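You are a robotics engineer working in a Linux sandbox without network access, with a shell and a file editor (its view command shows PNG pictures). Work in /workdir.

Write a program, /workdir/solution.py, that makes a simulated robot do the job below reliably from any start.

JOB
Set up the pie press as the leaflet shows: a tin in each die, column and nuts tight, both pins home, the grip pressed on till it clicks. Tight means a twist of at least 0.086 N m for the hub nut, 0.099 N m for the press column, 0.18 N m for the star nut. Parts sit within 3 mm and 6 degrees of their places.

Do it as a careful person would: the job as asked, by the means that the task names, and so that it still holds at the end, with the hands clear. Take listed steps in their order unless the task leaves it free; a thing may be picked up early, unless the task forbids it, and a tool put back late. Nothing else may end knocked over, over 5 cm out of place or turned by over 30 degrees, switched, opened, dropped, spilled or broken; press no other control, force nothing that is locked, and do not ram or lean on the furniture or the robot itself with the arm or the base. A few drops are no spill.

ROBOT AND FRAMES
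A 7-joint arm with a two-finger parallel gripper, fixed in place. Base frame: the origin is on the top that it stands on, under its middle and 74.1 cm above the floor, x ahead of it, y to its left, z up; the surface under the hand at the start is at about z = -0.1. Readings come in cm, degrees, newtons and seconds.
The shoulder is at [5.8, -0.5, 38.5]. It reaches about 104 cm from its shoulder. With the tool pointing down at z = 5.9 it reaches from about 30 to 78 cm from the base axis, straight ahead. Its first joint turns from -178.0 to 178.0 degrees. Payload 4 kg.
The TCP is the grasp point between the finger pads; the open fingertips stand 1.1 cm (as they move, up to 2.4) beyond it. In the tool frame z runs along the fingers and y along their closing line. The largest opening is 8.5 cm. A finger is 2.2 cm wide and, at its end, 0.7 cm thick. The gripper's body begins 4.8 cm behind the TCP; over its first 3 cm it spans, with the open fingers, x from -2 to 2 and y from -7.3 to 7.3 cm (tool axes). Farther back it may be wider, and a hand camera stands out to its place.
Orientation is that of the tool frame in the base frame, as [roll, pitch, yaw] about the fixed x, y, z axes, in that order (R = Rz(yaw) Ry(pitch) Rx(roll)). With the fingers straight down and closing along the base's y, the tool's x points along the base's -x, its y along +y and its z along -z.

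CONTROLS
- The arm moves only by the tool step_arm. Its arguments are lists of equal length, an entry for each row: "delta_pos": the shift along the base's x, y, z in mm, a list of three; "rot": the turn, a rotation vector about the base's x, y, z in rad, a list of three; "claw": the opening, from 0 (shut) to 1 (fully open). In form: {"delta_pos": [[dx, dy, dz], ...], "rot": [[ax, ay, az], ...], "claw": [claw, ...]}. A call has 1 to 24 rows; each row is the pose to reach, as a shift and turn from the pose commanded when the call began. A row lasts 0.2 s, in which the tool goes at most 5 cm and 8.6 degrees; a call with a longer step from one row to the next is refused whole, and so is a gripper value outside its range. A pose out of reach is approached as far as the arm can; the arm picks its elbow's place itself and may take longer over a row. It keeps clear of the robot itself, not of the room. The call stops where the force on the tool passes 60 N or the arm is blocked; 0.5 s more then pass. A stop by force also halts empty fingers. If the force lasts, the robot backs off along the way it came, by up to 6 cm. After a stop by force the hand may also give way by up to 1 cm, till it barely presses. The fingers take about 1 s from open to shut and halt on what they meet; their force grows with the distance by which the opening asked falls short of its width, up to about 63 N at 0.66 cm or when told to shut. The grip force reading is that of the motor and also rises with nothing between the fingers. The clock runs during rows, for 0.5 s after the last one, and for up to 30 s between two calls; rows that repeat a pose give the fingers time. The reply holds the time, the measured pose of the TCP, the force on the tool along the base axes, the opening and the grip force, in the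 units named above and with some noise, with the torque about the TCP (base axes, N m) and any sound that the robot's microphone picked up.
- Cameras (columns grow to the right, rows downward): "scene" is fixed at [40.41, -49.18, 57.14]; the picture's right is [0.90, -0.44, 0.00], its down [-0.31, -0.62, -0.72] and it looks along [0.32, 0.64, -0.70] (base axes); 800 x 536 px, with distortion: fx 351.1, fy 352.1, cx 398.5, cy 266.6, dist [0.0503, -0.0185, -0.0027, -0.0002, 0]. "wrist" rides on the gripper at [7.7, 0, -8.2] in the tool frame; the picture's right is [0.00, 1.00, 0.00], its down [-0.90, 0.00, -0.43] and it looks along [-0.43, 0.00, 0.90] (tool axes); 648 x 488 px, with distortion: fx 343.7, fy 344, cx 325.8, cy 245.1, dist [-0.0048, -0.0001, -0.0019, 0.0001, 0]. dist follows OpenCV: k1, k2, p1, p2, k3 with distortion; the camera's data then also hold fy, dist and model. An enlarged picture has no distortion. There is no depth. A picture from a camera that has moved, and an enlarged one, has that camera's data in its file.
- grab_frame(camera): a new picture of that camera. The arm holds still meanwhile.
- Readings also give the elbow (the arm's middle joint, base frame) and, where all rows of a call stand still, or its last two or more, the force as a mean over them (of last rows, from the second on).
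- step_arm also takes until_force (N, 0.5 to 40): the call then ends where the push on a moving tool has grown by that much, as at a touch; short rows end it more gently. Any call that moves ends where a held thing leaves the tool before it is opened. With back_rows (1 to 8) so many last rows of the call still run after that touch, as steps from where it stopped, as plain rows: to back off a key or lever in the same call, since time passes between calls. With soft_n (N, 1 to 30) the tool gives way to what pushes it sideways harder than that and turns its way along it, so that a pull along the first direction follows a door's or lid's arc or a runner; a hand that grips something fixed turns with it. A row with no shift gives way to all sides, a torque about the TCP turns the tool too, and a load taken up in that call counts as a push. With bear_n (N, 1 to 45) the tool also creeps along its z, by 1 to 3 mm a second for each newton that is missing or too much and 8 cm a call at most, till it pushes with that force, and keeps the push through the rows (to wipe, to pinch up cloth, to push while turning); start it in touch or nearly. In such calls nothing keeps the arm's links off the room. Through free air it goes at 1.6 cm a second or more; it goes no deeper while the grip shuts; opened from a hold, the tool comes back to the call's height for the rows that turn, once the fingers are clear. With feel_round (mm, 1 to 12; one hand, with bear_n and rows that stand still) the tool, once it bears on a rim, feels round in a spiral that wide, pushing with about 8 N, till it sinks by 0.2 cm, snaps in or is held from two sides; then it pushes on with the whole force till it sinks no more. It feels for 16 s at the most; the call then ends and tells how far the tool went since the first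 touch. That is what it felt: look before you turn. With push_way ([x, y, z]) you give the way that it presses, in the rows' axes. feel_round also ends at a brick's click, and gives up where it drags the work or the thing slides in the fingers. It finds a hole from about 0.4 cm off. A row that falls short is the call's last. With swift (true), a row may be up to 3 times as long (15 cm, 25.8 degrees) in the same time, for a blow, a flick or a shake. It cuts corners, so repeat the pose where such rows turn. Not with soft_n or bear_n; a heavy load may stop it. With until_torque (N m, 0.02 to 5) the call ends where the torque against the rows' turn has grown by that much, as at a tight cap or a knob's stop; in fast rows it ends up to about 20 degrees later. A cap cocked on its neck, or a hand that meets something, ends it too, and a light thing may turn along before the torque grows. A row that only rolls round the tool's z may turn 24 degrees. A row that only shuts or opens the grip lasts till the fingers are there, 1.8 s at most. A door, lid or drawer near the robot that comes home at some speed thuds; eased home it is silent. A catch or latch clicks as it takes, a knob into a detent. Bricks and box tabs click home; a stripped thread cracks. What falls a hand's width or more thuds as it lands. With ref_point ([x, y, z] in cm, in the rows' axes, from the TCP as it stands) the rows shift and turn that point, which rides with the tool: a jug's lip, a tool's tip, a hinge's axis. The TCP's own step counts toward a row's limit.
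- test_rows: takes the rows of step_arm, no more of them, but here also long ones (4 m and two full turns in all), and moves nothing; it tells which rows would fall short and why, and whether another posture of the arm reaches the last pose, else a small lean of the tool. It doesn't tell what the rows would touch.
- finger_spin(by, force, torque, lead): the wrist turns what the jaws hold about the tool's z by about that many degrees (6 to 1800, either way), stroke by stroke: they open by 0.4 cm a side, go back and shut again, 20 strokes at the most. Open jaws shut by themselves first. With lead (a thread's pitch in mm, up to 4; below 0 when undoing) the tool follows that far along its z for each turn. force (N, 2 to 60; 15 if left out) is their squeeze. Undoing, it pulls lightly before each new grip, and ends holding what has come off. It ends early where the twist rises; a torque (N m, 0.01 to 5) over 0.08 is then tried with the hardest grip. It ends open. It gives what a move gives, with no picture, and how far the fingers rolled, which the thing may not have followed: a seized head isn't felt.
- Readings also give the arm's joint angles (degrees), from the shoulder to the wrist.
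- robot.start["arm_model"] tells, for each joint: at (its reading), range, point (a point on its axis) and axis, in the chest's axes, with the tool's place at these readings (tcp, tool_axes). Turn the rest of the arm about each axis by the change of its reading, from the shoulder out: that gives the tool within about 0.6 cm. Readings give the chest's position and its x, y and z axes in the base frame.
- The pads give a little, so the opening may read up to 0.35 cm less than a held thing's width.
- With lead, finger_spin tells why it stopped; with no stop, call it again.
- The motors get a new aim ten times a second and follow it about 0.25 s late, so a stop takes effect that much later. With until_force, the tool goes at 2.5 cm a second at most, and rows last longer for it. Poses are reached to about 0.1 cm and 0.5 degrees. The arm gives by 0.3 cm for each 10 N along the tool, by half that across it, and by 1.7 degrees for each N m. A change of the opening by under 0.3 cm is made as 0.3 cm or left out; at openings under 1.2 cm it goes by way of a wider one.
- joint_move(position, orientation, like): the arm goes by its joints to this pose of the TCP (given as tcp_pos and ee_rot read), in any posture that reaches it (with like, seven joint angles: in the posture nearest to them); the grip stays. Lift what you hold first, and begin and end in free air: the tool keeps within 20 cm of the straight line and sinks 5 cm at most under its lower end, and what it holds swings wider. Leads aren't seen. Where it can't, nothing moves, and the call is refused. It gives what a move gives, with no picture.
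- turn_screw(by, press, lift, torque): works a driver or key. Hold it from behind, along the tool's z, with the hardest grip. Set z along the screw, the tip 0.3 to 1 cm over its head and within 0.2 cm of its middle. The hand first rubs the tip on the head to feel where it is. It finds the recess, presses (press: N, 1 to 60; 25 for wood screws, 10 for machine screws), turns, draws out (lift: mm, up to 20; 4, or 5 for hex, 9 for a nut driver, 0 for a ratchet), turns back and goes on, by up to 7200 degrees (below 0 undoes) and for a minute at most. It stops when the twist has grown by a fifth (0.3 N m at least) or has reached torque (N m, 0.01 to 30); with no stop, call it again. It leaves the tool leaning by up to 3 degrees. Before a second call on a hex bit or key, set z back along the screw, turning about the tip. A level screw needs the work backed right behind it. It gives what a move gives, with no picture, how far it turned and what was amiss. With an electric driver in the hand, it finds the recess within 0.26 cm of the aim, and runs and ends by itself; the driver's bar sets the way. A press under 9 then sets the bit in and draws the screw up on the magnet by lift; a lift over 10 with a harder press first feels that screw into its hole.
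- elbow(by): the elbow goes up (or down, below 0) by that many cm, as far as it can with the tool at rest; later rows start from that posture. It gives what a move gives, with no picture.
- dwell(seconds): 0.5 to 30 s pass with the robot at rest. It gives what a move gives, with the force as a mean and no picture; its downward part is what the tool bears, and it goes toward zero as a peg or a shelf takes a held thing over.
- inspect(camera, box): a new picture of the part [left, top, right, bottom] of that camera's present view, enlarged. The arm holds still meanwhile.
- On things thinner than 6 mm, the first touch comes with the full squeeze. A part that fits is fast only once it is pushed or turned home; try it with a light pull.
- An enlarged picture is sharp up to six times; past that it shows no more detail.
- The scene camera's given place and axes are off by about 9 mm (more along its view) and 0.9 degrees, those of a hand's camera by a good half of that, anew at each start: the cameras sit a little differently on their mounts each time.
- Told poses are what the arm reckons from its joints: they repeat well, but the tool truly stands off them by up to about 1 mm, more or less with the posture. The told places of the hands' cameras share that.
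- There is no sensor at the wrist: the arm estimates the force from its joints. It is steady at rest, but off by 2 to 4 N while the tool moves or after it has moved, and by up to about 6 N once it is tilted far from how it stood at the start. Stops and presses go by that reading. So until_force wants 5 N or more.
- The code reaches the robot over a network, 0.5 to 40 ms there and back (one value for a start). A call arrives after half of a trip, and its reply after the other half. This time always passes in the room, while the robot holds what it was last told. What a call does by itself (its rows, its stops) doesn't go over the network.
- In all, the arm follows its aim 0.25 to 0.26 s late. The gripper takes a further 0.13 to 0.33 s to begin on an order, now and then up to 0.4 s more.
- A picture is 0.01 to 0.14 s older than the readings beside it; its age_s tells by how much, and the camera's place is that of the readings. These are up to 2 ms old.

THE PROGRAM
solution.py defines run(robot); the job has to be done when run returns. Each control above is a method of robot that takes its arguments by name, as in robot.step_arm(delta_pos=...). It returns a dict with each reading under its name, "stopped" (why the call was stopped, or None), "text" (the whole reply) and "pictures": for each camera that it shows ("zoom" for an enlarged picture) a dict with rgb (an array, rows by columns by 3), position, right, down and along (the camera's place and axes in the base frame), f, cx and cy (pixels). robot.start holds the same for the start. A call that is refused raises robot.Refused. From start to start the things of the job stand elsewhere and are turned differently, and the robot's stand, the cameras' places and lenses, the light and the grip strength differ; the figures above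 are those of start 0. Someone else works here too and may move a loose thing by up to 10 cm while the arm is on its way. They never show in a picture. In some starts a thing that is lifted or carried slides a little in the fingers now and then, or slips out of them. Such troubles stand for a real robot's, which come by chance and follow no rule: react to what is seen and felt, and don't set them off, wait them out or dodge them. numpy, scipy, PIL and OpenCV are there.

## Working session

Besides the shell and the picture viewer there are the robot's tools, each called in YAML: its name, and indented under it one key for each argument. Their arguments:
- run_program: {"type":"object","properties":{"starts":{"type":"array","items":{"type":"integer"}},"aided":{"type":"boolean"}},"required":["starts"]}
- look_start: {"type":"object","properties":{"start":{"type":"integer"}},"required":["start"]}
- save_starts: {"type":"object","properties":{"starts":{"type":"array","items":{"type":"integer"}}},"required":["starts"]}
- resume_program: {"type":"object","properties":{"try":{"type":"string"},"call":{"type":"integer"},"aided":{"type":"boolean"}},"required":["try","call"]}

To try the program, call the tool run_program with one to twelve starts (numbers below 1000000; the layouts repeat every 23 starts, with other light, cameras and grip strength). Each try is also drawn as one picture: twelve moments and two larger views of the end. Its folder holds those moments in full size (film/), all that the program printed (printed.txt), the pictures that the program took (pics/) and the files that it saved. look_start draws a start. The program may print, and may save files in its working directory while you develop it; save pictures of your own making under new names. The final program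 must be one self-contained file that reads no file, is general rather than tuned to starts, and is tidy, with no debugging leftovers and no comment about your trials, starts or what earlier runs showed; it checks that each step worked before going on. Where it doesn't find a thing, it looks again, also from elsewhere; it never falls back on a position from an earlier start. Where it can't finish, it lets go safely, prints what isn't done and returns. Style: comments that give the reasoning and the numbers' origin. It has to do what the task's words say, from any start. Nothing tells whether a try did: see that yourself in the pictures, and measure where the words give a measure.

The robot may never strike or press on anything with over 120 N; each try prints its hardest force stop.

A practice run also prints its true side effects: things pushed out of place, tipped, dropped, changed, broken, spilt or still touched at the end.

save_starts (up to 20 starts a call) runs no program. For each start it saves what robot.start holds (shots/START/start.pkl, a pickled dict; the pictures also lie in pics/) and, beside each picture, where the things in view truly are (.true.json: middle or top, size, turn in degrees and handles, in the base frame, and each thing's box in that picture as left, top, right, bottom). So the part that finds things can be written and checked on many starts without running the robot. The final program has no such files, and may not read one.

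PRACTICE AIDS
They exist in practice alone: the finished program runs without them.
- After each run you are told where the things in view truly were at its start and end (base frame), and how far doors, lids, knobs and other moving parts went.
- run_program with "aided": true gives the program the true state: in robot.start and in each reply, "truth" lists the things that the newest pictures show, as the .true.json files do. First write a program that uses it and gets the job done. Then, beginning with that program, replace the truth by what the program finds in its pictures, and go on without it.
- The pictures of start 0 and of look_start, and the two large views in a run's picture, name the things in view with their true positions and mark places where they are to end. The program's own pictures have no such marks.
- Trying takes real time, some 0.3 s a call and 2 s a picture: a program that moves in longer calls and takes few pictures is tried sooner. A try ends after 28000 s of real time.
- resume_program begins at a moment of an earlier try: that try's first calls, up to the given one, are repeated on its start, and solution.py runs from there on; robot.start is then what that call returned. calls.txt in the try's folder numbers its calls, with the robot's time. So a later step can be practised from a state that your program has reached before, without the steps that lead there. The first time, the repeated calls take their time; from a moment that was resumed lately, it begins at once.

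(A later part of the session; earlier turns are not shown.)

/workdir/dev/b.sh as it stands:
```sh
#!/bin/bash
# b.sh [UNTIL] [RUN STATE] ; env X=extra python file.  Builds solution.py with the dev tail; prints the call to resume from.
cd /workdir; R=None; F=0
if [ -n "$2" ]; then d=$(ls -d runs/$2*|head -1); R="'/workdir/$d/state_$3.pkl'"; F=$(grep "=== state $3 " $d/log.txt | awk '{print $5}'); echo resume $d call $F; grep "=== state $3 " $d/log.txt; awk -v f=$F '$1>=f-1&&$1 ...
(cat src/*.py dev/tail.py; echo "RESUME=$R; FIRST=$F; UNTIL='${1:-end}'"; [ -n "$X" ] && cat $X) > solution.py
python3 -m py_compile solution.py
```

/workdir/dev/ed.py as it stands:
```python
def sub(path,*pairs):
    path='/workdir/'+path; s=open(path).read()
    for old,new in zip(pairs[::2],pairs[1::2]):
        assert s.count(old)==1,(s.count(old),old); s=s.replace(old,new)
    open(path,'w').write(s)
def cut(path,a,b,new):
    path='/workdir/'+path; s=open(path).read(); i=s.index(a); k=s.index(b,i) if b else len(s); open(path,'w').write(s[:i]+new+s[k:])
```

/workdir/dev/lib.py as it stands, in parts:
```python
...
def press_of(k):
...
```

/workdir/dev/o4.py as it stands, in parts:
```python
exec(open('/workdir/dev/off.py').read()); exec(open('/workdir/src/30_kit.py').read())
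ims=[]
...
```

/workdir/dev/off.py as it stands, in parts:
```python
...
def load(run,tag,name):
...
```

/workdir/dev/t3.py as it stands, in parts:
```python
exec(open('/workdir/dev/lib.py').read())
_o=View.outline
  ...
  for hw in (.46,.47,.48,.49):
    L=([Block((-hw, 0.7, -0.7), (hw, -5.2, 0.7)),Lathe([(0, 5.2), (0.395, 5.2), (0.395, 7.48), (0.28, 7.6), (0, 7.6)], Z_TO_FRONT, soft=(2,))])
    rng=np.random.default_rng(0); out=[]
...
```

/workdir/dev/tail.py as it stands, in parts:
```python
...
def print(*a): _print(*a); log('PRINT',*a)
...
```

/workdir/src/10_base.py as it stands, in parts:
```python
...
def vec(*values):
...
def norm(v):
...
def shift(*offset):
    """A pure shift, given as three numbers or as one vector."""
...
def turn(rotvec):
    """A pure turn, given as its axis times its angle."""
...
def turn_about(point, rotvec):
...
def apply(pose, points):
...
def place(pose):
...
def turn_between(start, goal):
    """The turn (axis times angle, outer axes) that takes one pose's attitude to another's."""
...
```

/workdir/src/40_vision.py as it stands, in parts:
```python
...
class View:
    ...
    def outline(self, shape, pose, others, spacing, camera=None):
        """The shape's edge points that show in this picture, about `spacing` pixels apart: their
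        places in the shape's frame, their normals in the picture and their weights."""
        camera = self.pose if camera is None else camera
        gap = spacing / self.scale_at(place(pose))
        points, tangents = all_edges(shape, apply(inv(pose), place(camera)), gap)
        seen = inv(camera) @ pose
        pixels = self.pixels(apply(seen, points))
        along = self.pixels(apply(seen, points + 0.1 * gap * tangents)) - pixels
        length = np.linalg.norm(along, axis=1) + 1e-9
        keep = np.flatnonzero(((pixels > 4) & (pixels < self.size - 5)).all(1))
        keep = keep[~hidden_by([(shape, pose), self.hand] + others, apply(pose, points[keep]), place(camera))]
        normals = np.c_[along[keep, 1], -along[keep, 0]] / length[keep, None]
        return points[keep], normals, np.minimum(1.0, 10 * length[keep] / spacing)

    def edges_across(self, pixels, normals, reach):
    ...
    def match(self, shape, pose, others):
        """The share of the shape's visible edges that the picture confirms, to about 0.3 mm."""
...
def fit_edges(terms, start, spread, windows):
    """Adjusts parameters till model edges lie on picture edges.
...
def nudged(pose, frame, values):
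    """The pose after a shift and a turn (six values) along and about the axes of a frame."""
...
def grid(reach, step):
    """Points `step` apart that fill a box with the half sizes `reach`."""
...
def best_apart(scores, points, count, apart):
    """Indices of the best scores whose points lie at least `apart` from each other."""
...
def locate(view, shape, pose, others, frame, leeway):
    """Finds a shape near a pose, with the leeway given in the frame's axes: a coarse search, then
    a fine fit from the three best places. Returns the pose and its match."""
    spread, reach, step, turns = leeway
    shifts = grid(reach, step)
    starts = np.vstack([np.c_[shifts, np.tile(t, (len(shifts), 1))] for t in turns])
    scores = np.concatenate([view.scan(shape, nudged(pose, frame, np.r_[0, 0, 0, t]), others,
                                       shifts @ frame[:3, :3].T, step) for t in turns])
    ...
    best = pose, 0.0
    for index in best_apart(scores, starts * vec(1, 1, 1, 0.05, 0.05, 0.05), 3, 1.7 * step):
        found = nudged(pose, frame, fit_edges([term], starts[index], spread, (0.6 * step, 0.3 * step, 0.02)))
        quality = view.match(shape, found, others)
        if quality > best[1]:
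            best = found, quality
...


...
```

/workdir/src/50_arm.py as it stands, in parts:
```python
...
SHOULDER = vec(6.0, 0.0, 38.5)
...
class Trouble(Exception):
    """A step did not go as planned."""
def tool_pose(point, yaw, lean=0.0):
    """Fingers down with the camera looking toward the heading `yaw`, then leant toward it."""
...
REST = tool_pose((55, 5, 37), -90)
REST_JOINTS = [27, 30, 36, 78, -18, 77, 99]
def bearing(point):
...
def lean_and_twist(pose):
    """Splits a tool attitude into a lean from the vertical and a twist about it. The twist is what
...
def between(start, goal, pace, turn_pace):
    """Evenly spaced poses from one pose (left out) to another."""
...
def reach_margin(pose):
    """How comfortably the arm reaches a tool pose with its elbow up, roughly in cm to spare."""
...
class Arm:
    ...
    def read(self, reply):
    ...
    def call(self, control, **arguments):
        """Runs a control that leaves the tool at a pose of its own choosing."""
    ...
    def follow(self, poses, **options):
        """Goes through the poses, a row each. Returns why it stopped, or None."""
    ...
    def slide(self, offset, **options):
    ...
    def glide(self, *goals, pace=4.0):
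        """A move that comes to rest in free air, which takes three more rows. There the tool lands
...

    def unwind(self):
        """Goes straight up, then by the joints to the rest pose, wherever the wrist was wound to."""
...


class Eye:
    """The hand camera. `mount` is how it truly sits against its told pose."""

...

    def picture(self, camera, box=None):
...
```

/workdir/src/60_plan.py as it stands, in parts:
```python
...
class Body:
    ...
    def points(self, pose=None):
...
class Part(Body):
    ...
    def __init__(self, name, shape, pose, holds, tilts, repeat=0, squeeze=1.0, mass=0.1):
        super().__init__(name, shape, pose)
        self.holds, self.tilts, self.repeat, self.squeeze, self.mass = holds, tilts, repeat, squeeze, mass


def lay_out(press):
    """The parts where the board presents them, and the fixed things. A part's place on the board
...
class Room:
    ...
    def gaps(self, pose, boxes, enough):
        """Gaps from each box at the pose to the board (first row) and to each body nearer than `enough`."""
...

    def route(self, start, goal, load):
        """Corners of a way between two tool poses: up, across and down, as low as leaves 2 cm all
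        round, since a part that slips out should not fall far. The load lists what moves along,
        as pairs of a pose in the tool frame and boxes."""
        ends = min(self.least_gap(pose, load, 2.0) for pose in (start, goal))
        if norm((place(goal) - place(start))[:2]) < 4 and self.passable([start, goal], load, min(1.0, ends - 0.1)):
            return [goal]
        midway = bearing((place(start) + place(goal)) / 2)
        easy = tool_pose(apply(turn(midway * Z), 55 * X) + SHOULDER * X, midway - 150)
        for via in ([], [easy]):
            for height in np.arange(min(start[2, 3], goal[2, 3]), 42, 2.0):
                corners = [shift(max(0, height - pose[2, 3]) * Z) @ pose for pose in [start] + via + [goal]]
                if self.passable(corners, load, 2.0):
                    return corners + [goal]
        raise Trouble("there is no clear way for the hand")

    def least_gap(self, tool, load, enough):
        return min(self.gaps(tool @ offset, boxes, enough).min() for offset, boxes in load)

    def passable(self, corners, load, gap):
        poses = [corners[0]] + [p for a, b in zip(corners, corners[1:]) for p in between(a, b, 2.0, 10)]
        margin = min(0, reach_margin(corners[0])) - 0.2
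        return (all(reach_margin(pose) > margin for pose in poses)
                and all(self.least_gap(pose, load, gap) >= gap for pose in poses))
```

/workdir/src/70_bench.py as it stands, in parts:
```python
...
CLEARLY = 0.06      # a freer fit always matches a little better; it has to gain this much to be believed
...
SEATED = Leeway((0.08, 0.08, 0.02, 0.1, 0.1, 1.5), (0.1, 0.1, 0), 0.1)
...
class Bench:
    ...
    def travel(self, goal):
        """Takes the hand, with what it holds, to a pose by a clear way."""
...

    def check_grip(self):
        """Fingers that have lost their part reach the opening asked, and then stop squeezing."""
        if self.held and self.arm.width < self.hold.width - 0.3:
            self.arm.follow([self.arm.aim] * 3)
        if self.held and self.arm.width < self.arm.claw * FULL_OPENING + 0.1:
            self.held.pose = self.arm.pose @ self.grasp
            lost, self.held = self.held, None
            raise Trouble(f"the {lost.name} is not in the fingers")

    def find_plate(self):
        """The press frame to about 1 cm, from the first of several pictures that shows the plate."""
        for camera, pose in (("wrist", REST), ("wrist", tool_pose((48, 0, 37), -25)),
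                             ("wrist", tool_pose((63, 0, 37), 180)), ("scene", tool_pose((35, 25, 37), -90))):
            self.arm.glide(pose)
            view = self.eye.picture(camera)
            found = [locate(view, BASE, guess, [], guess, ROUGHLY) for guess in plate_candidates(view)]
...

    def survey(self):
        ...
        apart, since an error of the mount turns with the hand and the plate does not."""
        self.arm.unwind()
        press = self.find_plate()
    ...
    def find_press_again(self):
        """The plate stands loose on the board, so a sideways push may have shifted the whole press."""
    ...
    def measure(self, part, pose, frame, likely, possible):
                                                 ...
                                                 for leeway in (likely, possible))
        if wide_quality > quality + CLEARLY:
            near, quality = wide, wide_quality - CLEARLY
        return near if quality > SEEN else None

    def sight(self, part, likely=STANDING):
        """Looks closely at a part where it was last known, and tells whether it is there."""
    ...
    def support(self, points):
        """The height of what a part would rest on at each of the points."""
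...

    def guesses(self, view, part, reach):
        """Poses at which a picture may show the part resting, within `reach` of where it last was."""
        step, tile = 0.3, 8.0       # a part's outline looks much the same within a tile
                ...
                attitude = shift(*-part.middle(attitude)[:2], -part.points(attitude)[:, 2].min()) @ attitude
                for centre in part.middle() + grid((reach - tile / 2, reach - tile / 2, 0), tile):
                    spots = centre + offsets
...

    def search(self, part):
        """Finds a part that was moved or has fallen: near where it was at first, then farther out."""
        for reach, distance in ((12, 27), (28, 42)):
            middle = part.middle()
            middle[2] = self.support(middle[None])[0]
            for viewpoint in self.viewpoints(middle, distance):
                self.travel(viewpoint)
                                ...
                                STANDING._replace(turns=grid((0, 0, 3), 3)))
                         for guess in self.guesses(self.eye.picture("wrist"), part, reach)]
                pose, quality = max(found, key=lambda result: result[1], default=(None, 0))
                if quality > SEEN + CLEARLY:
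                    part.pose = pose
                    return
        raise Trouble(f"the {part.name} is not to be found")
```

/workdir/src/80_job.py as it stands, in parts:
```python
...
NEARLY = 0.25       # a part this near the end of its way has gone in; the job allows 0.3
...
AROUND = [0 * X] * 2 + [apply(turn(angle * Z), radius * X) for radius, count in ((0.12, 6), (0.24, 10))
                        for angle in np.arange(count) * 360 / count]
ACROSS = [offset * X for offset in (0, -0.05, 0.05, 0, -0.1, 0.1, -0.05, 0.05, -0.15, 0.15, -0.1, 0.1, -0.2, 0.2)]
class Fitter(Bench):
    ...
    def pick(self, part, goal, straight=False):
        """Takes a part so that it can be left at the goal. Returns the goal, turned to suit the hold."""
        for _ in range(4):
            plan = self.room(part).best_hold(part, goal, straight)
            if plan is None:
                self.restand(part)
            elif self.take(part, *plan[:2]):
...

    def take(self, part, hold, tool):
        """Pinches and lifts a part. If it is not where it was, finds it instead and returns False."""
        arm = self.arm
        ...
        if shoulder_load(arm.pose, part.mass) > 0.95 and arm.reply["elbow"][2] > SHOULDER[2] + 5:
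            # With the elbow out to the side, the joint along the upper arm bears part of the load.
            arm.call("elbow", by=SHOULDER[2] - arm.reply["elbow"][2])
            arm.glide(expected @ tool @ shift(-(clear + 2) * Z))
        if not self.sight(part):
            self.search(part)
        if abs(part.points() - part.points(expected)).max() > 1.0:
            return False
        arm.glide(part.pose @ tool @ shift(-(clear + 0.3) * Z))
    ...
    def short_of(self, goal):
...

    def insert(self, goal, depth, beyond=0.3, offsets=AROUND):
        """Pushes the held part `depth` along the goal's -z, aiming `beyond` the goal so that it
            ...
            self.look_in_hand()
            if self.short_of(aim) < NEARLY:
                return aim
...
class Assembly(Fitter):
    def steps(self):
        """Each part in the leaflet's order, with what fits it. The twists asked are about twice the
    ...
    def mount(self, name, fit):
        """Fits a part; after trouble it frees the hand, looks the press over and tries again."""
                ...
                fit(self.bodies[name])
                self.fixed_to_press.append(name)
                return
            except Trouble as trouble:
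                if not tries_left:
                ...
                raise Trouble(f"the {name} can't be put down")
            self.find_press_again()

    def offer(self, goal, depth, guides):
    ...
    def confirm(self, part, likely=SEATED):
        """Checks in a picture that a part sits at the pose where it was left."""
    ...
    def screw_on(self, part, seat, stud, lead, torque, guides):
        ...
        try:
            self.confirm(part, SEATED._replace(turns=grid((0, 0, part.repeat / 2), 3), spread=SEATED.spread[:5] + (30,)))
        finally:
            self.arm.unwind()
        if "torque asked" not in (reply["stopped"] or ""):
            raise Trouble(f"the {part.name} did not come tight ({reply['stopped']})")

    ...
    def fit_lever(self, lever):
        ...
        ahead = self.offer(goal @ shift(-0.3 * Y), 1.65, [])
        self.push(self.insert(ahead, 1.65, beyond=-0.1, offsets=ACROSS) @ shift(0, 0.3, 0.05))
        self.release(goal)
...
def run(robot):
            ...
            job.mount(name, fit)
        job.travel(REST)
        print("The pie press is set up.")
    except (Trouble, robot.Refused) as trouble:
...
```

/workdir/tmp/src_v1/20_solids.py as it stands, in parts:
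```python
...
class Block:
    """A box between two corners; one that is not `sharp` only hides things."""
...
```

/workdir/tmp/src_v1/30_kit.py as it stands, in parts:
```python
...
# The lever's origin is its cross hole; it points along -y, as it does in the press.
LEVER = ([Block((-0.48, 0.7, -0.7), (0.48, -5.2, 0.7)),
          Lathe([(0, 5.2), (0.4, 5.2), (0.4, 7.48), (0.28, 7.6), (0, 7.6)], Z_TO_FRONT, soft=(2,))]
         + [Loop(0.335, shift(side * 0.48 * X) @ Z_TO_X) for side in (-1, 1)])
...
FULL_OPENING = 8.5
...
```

```bash
cd /workdir && cat > tmp/e.py <<'E'
exec(open('/workdir/dev/ed.py').read())
sub('src/30_kit.py','Block((-0.48, 0.7, -0.7), (0.48, -5.2, 0.7))','Block((-0.465, 0.7, -0.7), (0.465, -5.2, 0.7))',
 '(0.4, 5.2), (0.4, 7.48)','(0.395, 5.2), (0.395, 7.48)')
sub('src/40_vision.py','''        return points[keep], normals, np.minimum(1.0, 10 * length[keep] / spacing)
''','''        weights = np.minimum(1.0, 10 * length[keep] / spacing)
        # Only a rod's short ends show where it lies along its length, so rare directions count more.
        balanced = weights / ((normals @ normals.T) ** 8 @ weights + 4) ** 0.7
        return points[keep], normals, balanced * weights.sum() / max(balanced.sum(), 1e-9)
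''','''    a fine fit from the three best places. Returns the pose and its match."""''','''    fine fits from the pose itself and the three best places. Returns the best and its match."""''',
'''    for index in best_apart(scores, starts * vec(1, 1, 1, 0.05, 0.05, 0.05), 3, 1.7 * step):
        found = nudged(pose, frame, fit_edges([term], starts[index], spread, (0.6 * step, 0.3 * step, 0.02)))
''','''    for start in [np.zeros(6), *starts[best_apart(scores, starts * np.repeat([1, 0.05], 3), 3, 1.7 * step)]]:
        found = nudged(pose, frame, fit_edges([term], start, spread, (0.6 * step, 0.3 * step, 0.02)))
''')
cut('src/50_arm.py','    def unwind(self):','class Eye:','''    def take_posture(self, pose, joints):
        """Goes straight up to a pose's height, then by the joints to that pose, with angles near those given."""
        self.slide(max(0, pose[2, 3] - self.aim[2, 3]) * Z)
        angles = Rotation.from_matrix(pose[:3, :3]).as_euler("xyz", degrees=True)
        self.call("joint_move", position=place(pose).tolist(), orientation=angles.tolist(),
                  like=[float(angle) for angle in joints])

    def rest(self):
        """Rows let elbow and wrist drift toward their stops; this brings them back."""
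        self.take_posture(REST, REST_JOINTS)


''')
cut('src/60_plan.py','    def route(self',None,'''    def route(self, start, goal, load):
        """Poses on a way between two tool poses that rises no higher, and no sooner, than it takes
        to leave 2 cm all round: a part that slips out should not fall far. The load lists what
        moves along, as pairs of a pose in the tool frame and boxes."""
        direct = between(start, goal, 2.0, 10)
        if norm((place(goal) - place(start))[:2]) < 4:
            gap = min(self.least_gap(pose, load, 1.1) for pose in (start, goal)) - 0.1
            if all(self.least_gap(pose, load, gap) >= gap for pose in direct):
                return [goal]
        midway = bearing((place(start) + place(goal)) / 2)
        easy = tool_pose(apply(turn(midway * Z), (55, 0, goal[2, 3])) + SHOULDER * X, midway - 150)
        for way in ([start] + direct, [start] + between(start, easy, 2.0, 10) + between(easy, goal, 2.0, 10)):
            heights = vec(*[self.clear_height(pose, load) for pose in way])
            # One climb and one descent, each made a pose ahead of the obstacle.
            heights = np.max([heights, np.r_[heights[1:], 0], np.r_[0, heights[:-1]]], axis=0)
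            heights = np.minimum(np.maximum.accumulate(heights), np.maximum.accumulate(heights[::-1])[::-1])
            poses = [shift((height - pose[2, 3]) * Z) @ pose for pose, height in zip(way, heights)]
            if min(map(reach_margin, poses)) > min(0, reach_margin(start)) - 0.2:
                return poses + [goal]
        raise Trouble("there is no clear way for the hand")

    def least_gap(self, tool, load, enough):
        return min(enough, *(self.gaps(tool @ offset, boxes, enough).min() for offset, boxes in load))

    def clear_height(self, tool, load):
        while (gap := self.least_gap(tool, load, 2.0)) < 2.0:
            tool = shift(max(0.5, 2.0 - gap) * Z) @ tool
        return tool[2, 3]
''')
sub('src/70_bench.py','self.arm.unwind()','self.arm.rest()',
'''        if wide_quality > quality + CLEARLY:
''','''        # The lever is seen edge on, where a wrong height and slope can match better by chance.
        if wide_quality > quality + CLEARLY * (2.5 if part.shape is LEVER else 1):
''')
cut('src/70_bench.py','    def check_grip','    def find_plate','''    def check_grip(self):
        """Fingers that have lost their part go on to the opening asked, which takes them a moment."""
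        if not self.held:
            return
        if self.arm.width < self.hold.width - 0.3 or "left the tool" in (self.arm.reply["stopped"] or ""):
            self.arm.follow([self.arm.aim] * 4)
        if self.arm.width < self.arm.claw * FULL_OPENING + 0.1:
            self.lose()

    def lose(self):
        part, self.held = self.held, None
        part.lost_at = part.middle(self.arm.pose @ self.grasp)
        raise Trouble(f"the {part.name} is not in the fingers")

''')
sub('src/70_bench.py','def guesses(self, view, part, reach):','def guesses(self, view, part, around, reach):','within `reach` of where it last was.','within `reach` of a point.',
'for centre in part.middle() + grid','for centre in around + grid',
'''        for reach, distance in ((12, 27), (28, 42)):
            middle = part.middle()
            middle[2] = self.support(middle[None])[0]
''','''        middle = np.r_[part.lost_at[:2], self.support([part.lost_at])]
        for reach, distance in ((12, 27), (28, 42)):
''','for guess in self.guesses(self.eye.picture("wrist"), part, reach)]','for guess in [part.pose] + self.guesses(self.eye.picture("wrist"), part, middle, reach)]',
'''                    part.pose = pose
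                    return
''','''                    part.pose, part.lost_at = pose, None
                    return
''')
sub('src/60_plan.py','''self.mass = holds, tilts, repeat, squeeze, mass
''','''self.mass = holds, tilts, repeat, squeeze, mass
        self.lost_at = None     # where it was last, for as long as it is missing
''')
sub('src/80_job.py','''        for _ in range(4):
            plan =''','''        for _ in range(4):
            if part.lost_at is not None:
                self.search(part)
            plan =''','If it is not where it was, finds it instead and returns False.','Returns False if it is no longer where it was.',
'''            # With the elbow out to the side, the joint along the upper arm bears part of the load.
            arm.call("elbow", by=SHOULDER[2] - arm.reply["elbow"][2])
            arm.glide(expected @ tool @ shift(-(clear + 2) * Z))
        if not self.sight(part):
            self.search(part)
        if abs(part.points() - part.points(expected)).max() > 1.0:
''','''            arm.swing_elbow_out()
        if not self.sight(part):
            part.lost_at = part.middle()
            return False
        if abs(part.points() - part.points(expected)).max() > 1.0:
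''','''            self.find_press_again()
''','''            self.arm.rest()
            self.find_press_again()
''','''                self.fixed_to_press.append(name)
''','''                self.fixed_to_press.append(name)
                self.arm.rest()
''','''        try:
            self.confirm(part, SEATED._replace(turns=grid((0, 0, part.repeat / 2), 3), spread=SEATED.spread[:5] + (30,)))
        finally:
            self.arm.unwind()
''','''        self.confirm(part, SEATED._replace(turns=grid((0, 0, part.repeat / 2), 3), spread=SEATED.spread[:5] + (30,)))
''','        job.travel(REST)\n','',
'offsets=AROUND):','offsets=AROUND, nearly=NEARLY):','if self.short_of(aim) < NEARLY:','if self.short_of(aim) < nearly:','offsets=ACROSS) @','offsets=ACROSS, nearly=0.7) @')
sub('src/50_arm.py','''        self.take_posture(REST, REST_JOINTS)
''','''        self.take_posture(REST, REST_JOINTS)

    def swing_elbow_out(self):
        """With the elbow out to the side, the joint along the upper arm bears part of a far load.
        The joints take it to the left, away from the leaflet's stand, well above the work."""
        pose = self.aim
        joints = [bearing(place(pose)) + 30, 75, 65, 80, 30, -50, lean_and_twist(pose)[1] - 85]
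        self.take_posture(shift(18 * Z) @ pose, joints)
        self.glide(pose)
        self.call("elbow", by=SHOULDER[2] - self.reply["elbow"][2])
        self.glide(pose)
''')
E
python3 tmp/e.py; grep -n "unwind\|passable" src/*.py dev/tail.py; python3 --version; cat runs/024_start7/printed.txt | head -5
```

```text
Python 3.13.15
Trying the tin 3 again: the tin 3 is not in the fingers.
Trying the tin 3 again: the tin 3 is not in the fingers.
Trying the tin 4 again: the tin 4 does not show in the fingers.
Trying the punch again: the punch is not in the fingers.
Trying the punch again: the fingers can't get at the punch.
```

```bash
cd /workdir && cat > dev/sim.py <<'E'
# kinematic stand-in for the robot, with perfect sight: exercises planning only
exec(open('/workdir/dev/lib.py').read())
class Kin(Fake):
    class Refused(Exception): pass
    def __init__(s,k):
        super().__init__(k); s.P=REST.copy(); s.w=8.5; s.t=0; s.rows=[]
    def rep(s,**k): return dict(dict(tcp_pos=place(s.P),ee_rot=Rotation.from_matrix(s.P[:3,:3]).as_euler('xyz',degrees=True),width=s.w,stopped=None,text='',elbow=[0,0,0],force=[0,0,0]),**k)
    def step_arm(s,delta_pos,rot,claw,**o):
        P0=s.P
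        for d,r in zip(delta_pos,rot):
            P=shift(np.array(d)/10)@turn_about(place(P0),np.degrees(r))@P0
            assert norm(place(P)-place(s.P))<5.01 and norm(turn_between(s.P,P))<8.6,'long row'
            s.P=P; s.rows.append(P); s.t+=.2
        s.t+=.5; s.w=claw[-1]*8.5; return s.rep()
    def joint_move(s,position,orientation,like):
        s.P=shift(position); s.P[:3,:3]=Rotation.from_euler('xyz',orientation,degrees=True).as_matrix(); return s.rep()
    def finger_spin(s,**k): return s.rep(stopped='torque asked')
def sim_job(k):
    j=Assembly(Kin(k)); j.board=press_of(k); j.bodies=lay_out(j.board); j.arm.rest()
    j.check_grip=lambda:0; j.measure=lambda part,pose,*a:pose; j.find_press_again=lambda:0
    off=j.offer; j.offer=lambda g,d,gs:off(g,d,[])
    tk=j.take; j.out=[]
    def take(part,h,T,*a):
        l,t=lean_and_twist(part.pose@T); j.out.append(f'{part.name}:h{part.holds.index(h) if h in part.holds else "?"} l{norm(l):.0f} t{t:.0f}'); return tk(part,h,T,*a)
    j.take=take
    return j
E
cat > dev/p2.py <<'E'
exec(open('/workdir/dev/sim.py').read())
for k in map(int,sys.argv[1:]):
    j=sim_job(k); t=time.time()
    try:
        for n,f in j.steps(): j.mount(n,f)
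    except Trouble as e: j.out.append('FAIL '+str(e))
    print(k,round(time.time()-t),'t',round(j.arm.robot.t),'margin',round(min(map(reach_margin,j.arm.robot.rows)),1),', '.join(o for o in j.out if 'h0 l0' not in o),flush=True)
E
export OMP_NUM_THREADS=1; python3 dev/p2.py 0 1 2 7 22 > tmp/a.txt 2>&1 & python3 dev/p2.py 4 5 8 12 15 > tmp/b.txt 2>&1; wait; cat tmp/a.txt tmp/b.txt
```

```text
Trying the grip again: the grip did not click.
Trying the grip again: the grip did not click.
Trying the grip again: the grip did not click.
Trying the grip again: the grip did not click.
0 46 t 705 margin -1.1 turntable:h0 l55 t-2, die 1:h0 l10 t126, die 2:h0 l25 t3, die 3:h0 l40 t-3, die 4:h0 l60 t-0, FAIL the grip did not click
Trying the grip again: the grip did not click.
Trying the grip again: the grip did not click.
Trying the grip again: the grip did not click.
Trying the grip again: the grip did not click.
1 50 t 700 margin -1.1 turntable:h0 l55 t-2, die 1:h0 l10 t106, die 2:h0 l20 t3, die 3:h0 l35 t-3, die 4:h0 l55 t-0, FAIL the grip did not click
Trying the grip again: the grip did not click.
Trying the grip again: the grip did not click.
Trying the grip again: the grip did not click.
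Trying the grip again: the grip did not click.
2 46 t 701 margin -0.8 turntable:h0 l55 t-3, die 1:h0 l10 t125, die 2:h0 l25 t3, die 3:h0 l40 t-4, die 4:h0 l60 t-1, FAIL the grip did not click
Trying the grip again: the grip did not click.
Trying the grip again: the grip did not click.
Trying the grip again: the grip did not click.
Trying the grip again: the grip did not click.
7 50 t 722 margin -1.7 turntable:h0 l55 t-1, die 1:h0 l10 t106, die 2:h0 l20 t3, die 3:h0 l35 t-3, die 4:h0 l55 t-0, star nut:h0 l5 t-20, FAIL the grip did not click
Trying the grip again: the grip did not click.
Trying the grip again: the grip did not click.
Trying the grip again: the grip did not click.
Trying the grip again: the grip did not click.
22 46 t 723 margin -1.7 turntable:h0 l55 t-2, die 1:h0 l10 t95, die 2:h0 l20 t13, die 3:h0 l35 t-4, die 4:h0 l55 t-1, star nut:h0 l5 t38, FAIL the grip did not click
Trying the grip again: the grip did not click.
Trying the grip again: the grip did not click.
Trying the grip again: the grip did not click.
Trying the grip again: the grip did not click.
4 47 t 709 margin -0.3 turntable:h0 l55 t-4, die 1:h0 l10 t134, die 2:h0 l30 t11, die 3:h0 l40 t5, die 4:h0 l60 t-2, FAIL the grip did not click
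Trying the grip again: the grip did not click.
Trying the grip again: the grip did not click.
Trying the grip again: the grip did not click.
Trying the grip again: the grip did not click.
5 49 t 704 margin 0.3 turntable:h0 l55 t-5, die 1:h0 l10 t123, die 2:h0 l25 t0, die 3:h0 l40 t4, die 4:h0 l60 t-3, FAIL the grip did not click
Trying the grip again: the grip did not click.
Trying the grip again: the grip did not click.
Trying the grip again: the grip did not click.
Trying the grip again: the grip did not click.
8 52 t 704 margin -0.9 turntable:h0 l55 t-3, die 1:h0 l10 t105, die 2:h0 l20 t2, die 3:h0 l35 t6, die 4:h0 l55 t-1, FAIL the grip did not click
Trying the grip again: the grip did not click.
Trying the grip again: the grip did not click.
Trying the grip again: the grip did not click.
Trying the grip again: the grip did not click.
12 46 t 709 margin -0.6 turntable:h0 l55 t-3, die 1:h0 l10 t135, die 2:h0 l30 t2, die 3:h0 l40 t6, die 4:h0 l60 t-1, FAIL the grip did not click
Trying the grip again: the grip did not click.
Trying the grip again: the grip did not click.
Trying the grip again: the grip did not click.
Trying the grip again: the grip did not click.
15 47 t 702 margin -1.2 turntable:h0 l55 t-3, die 1:h0 l10 t115, die 2:h0 l25 t2, die 3:h0 l35 t-4, die 4:h0 l60 t-1, FAIL the grip did not click
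```

```bash
cd /workdir && sed -i "s/stopped=None,text='',/stopped=None,text='',heard='snap',/" dev/sim.py && dev/b.sh
```

```text
(no output)
```

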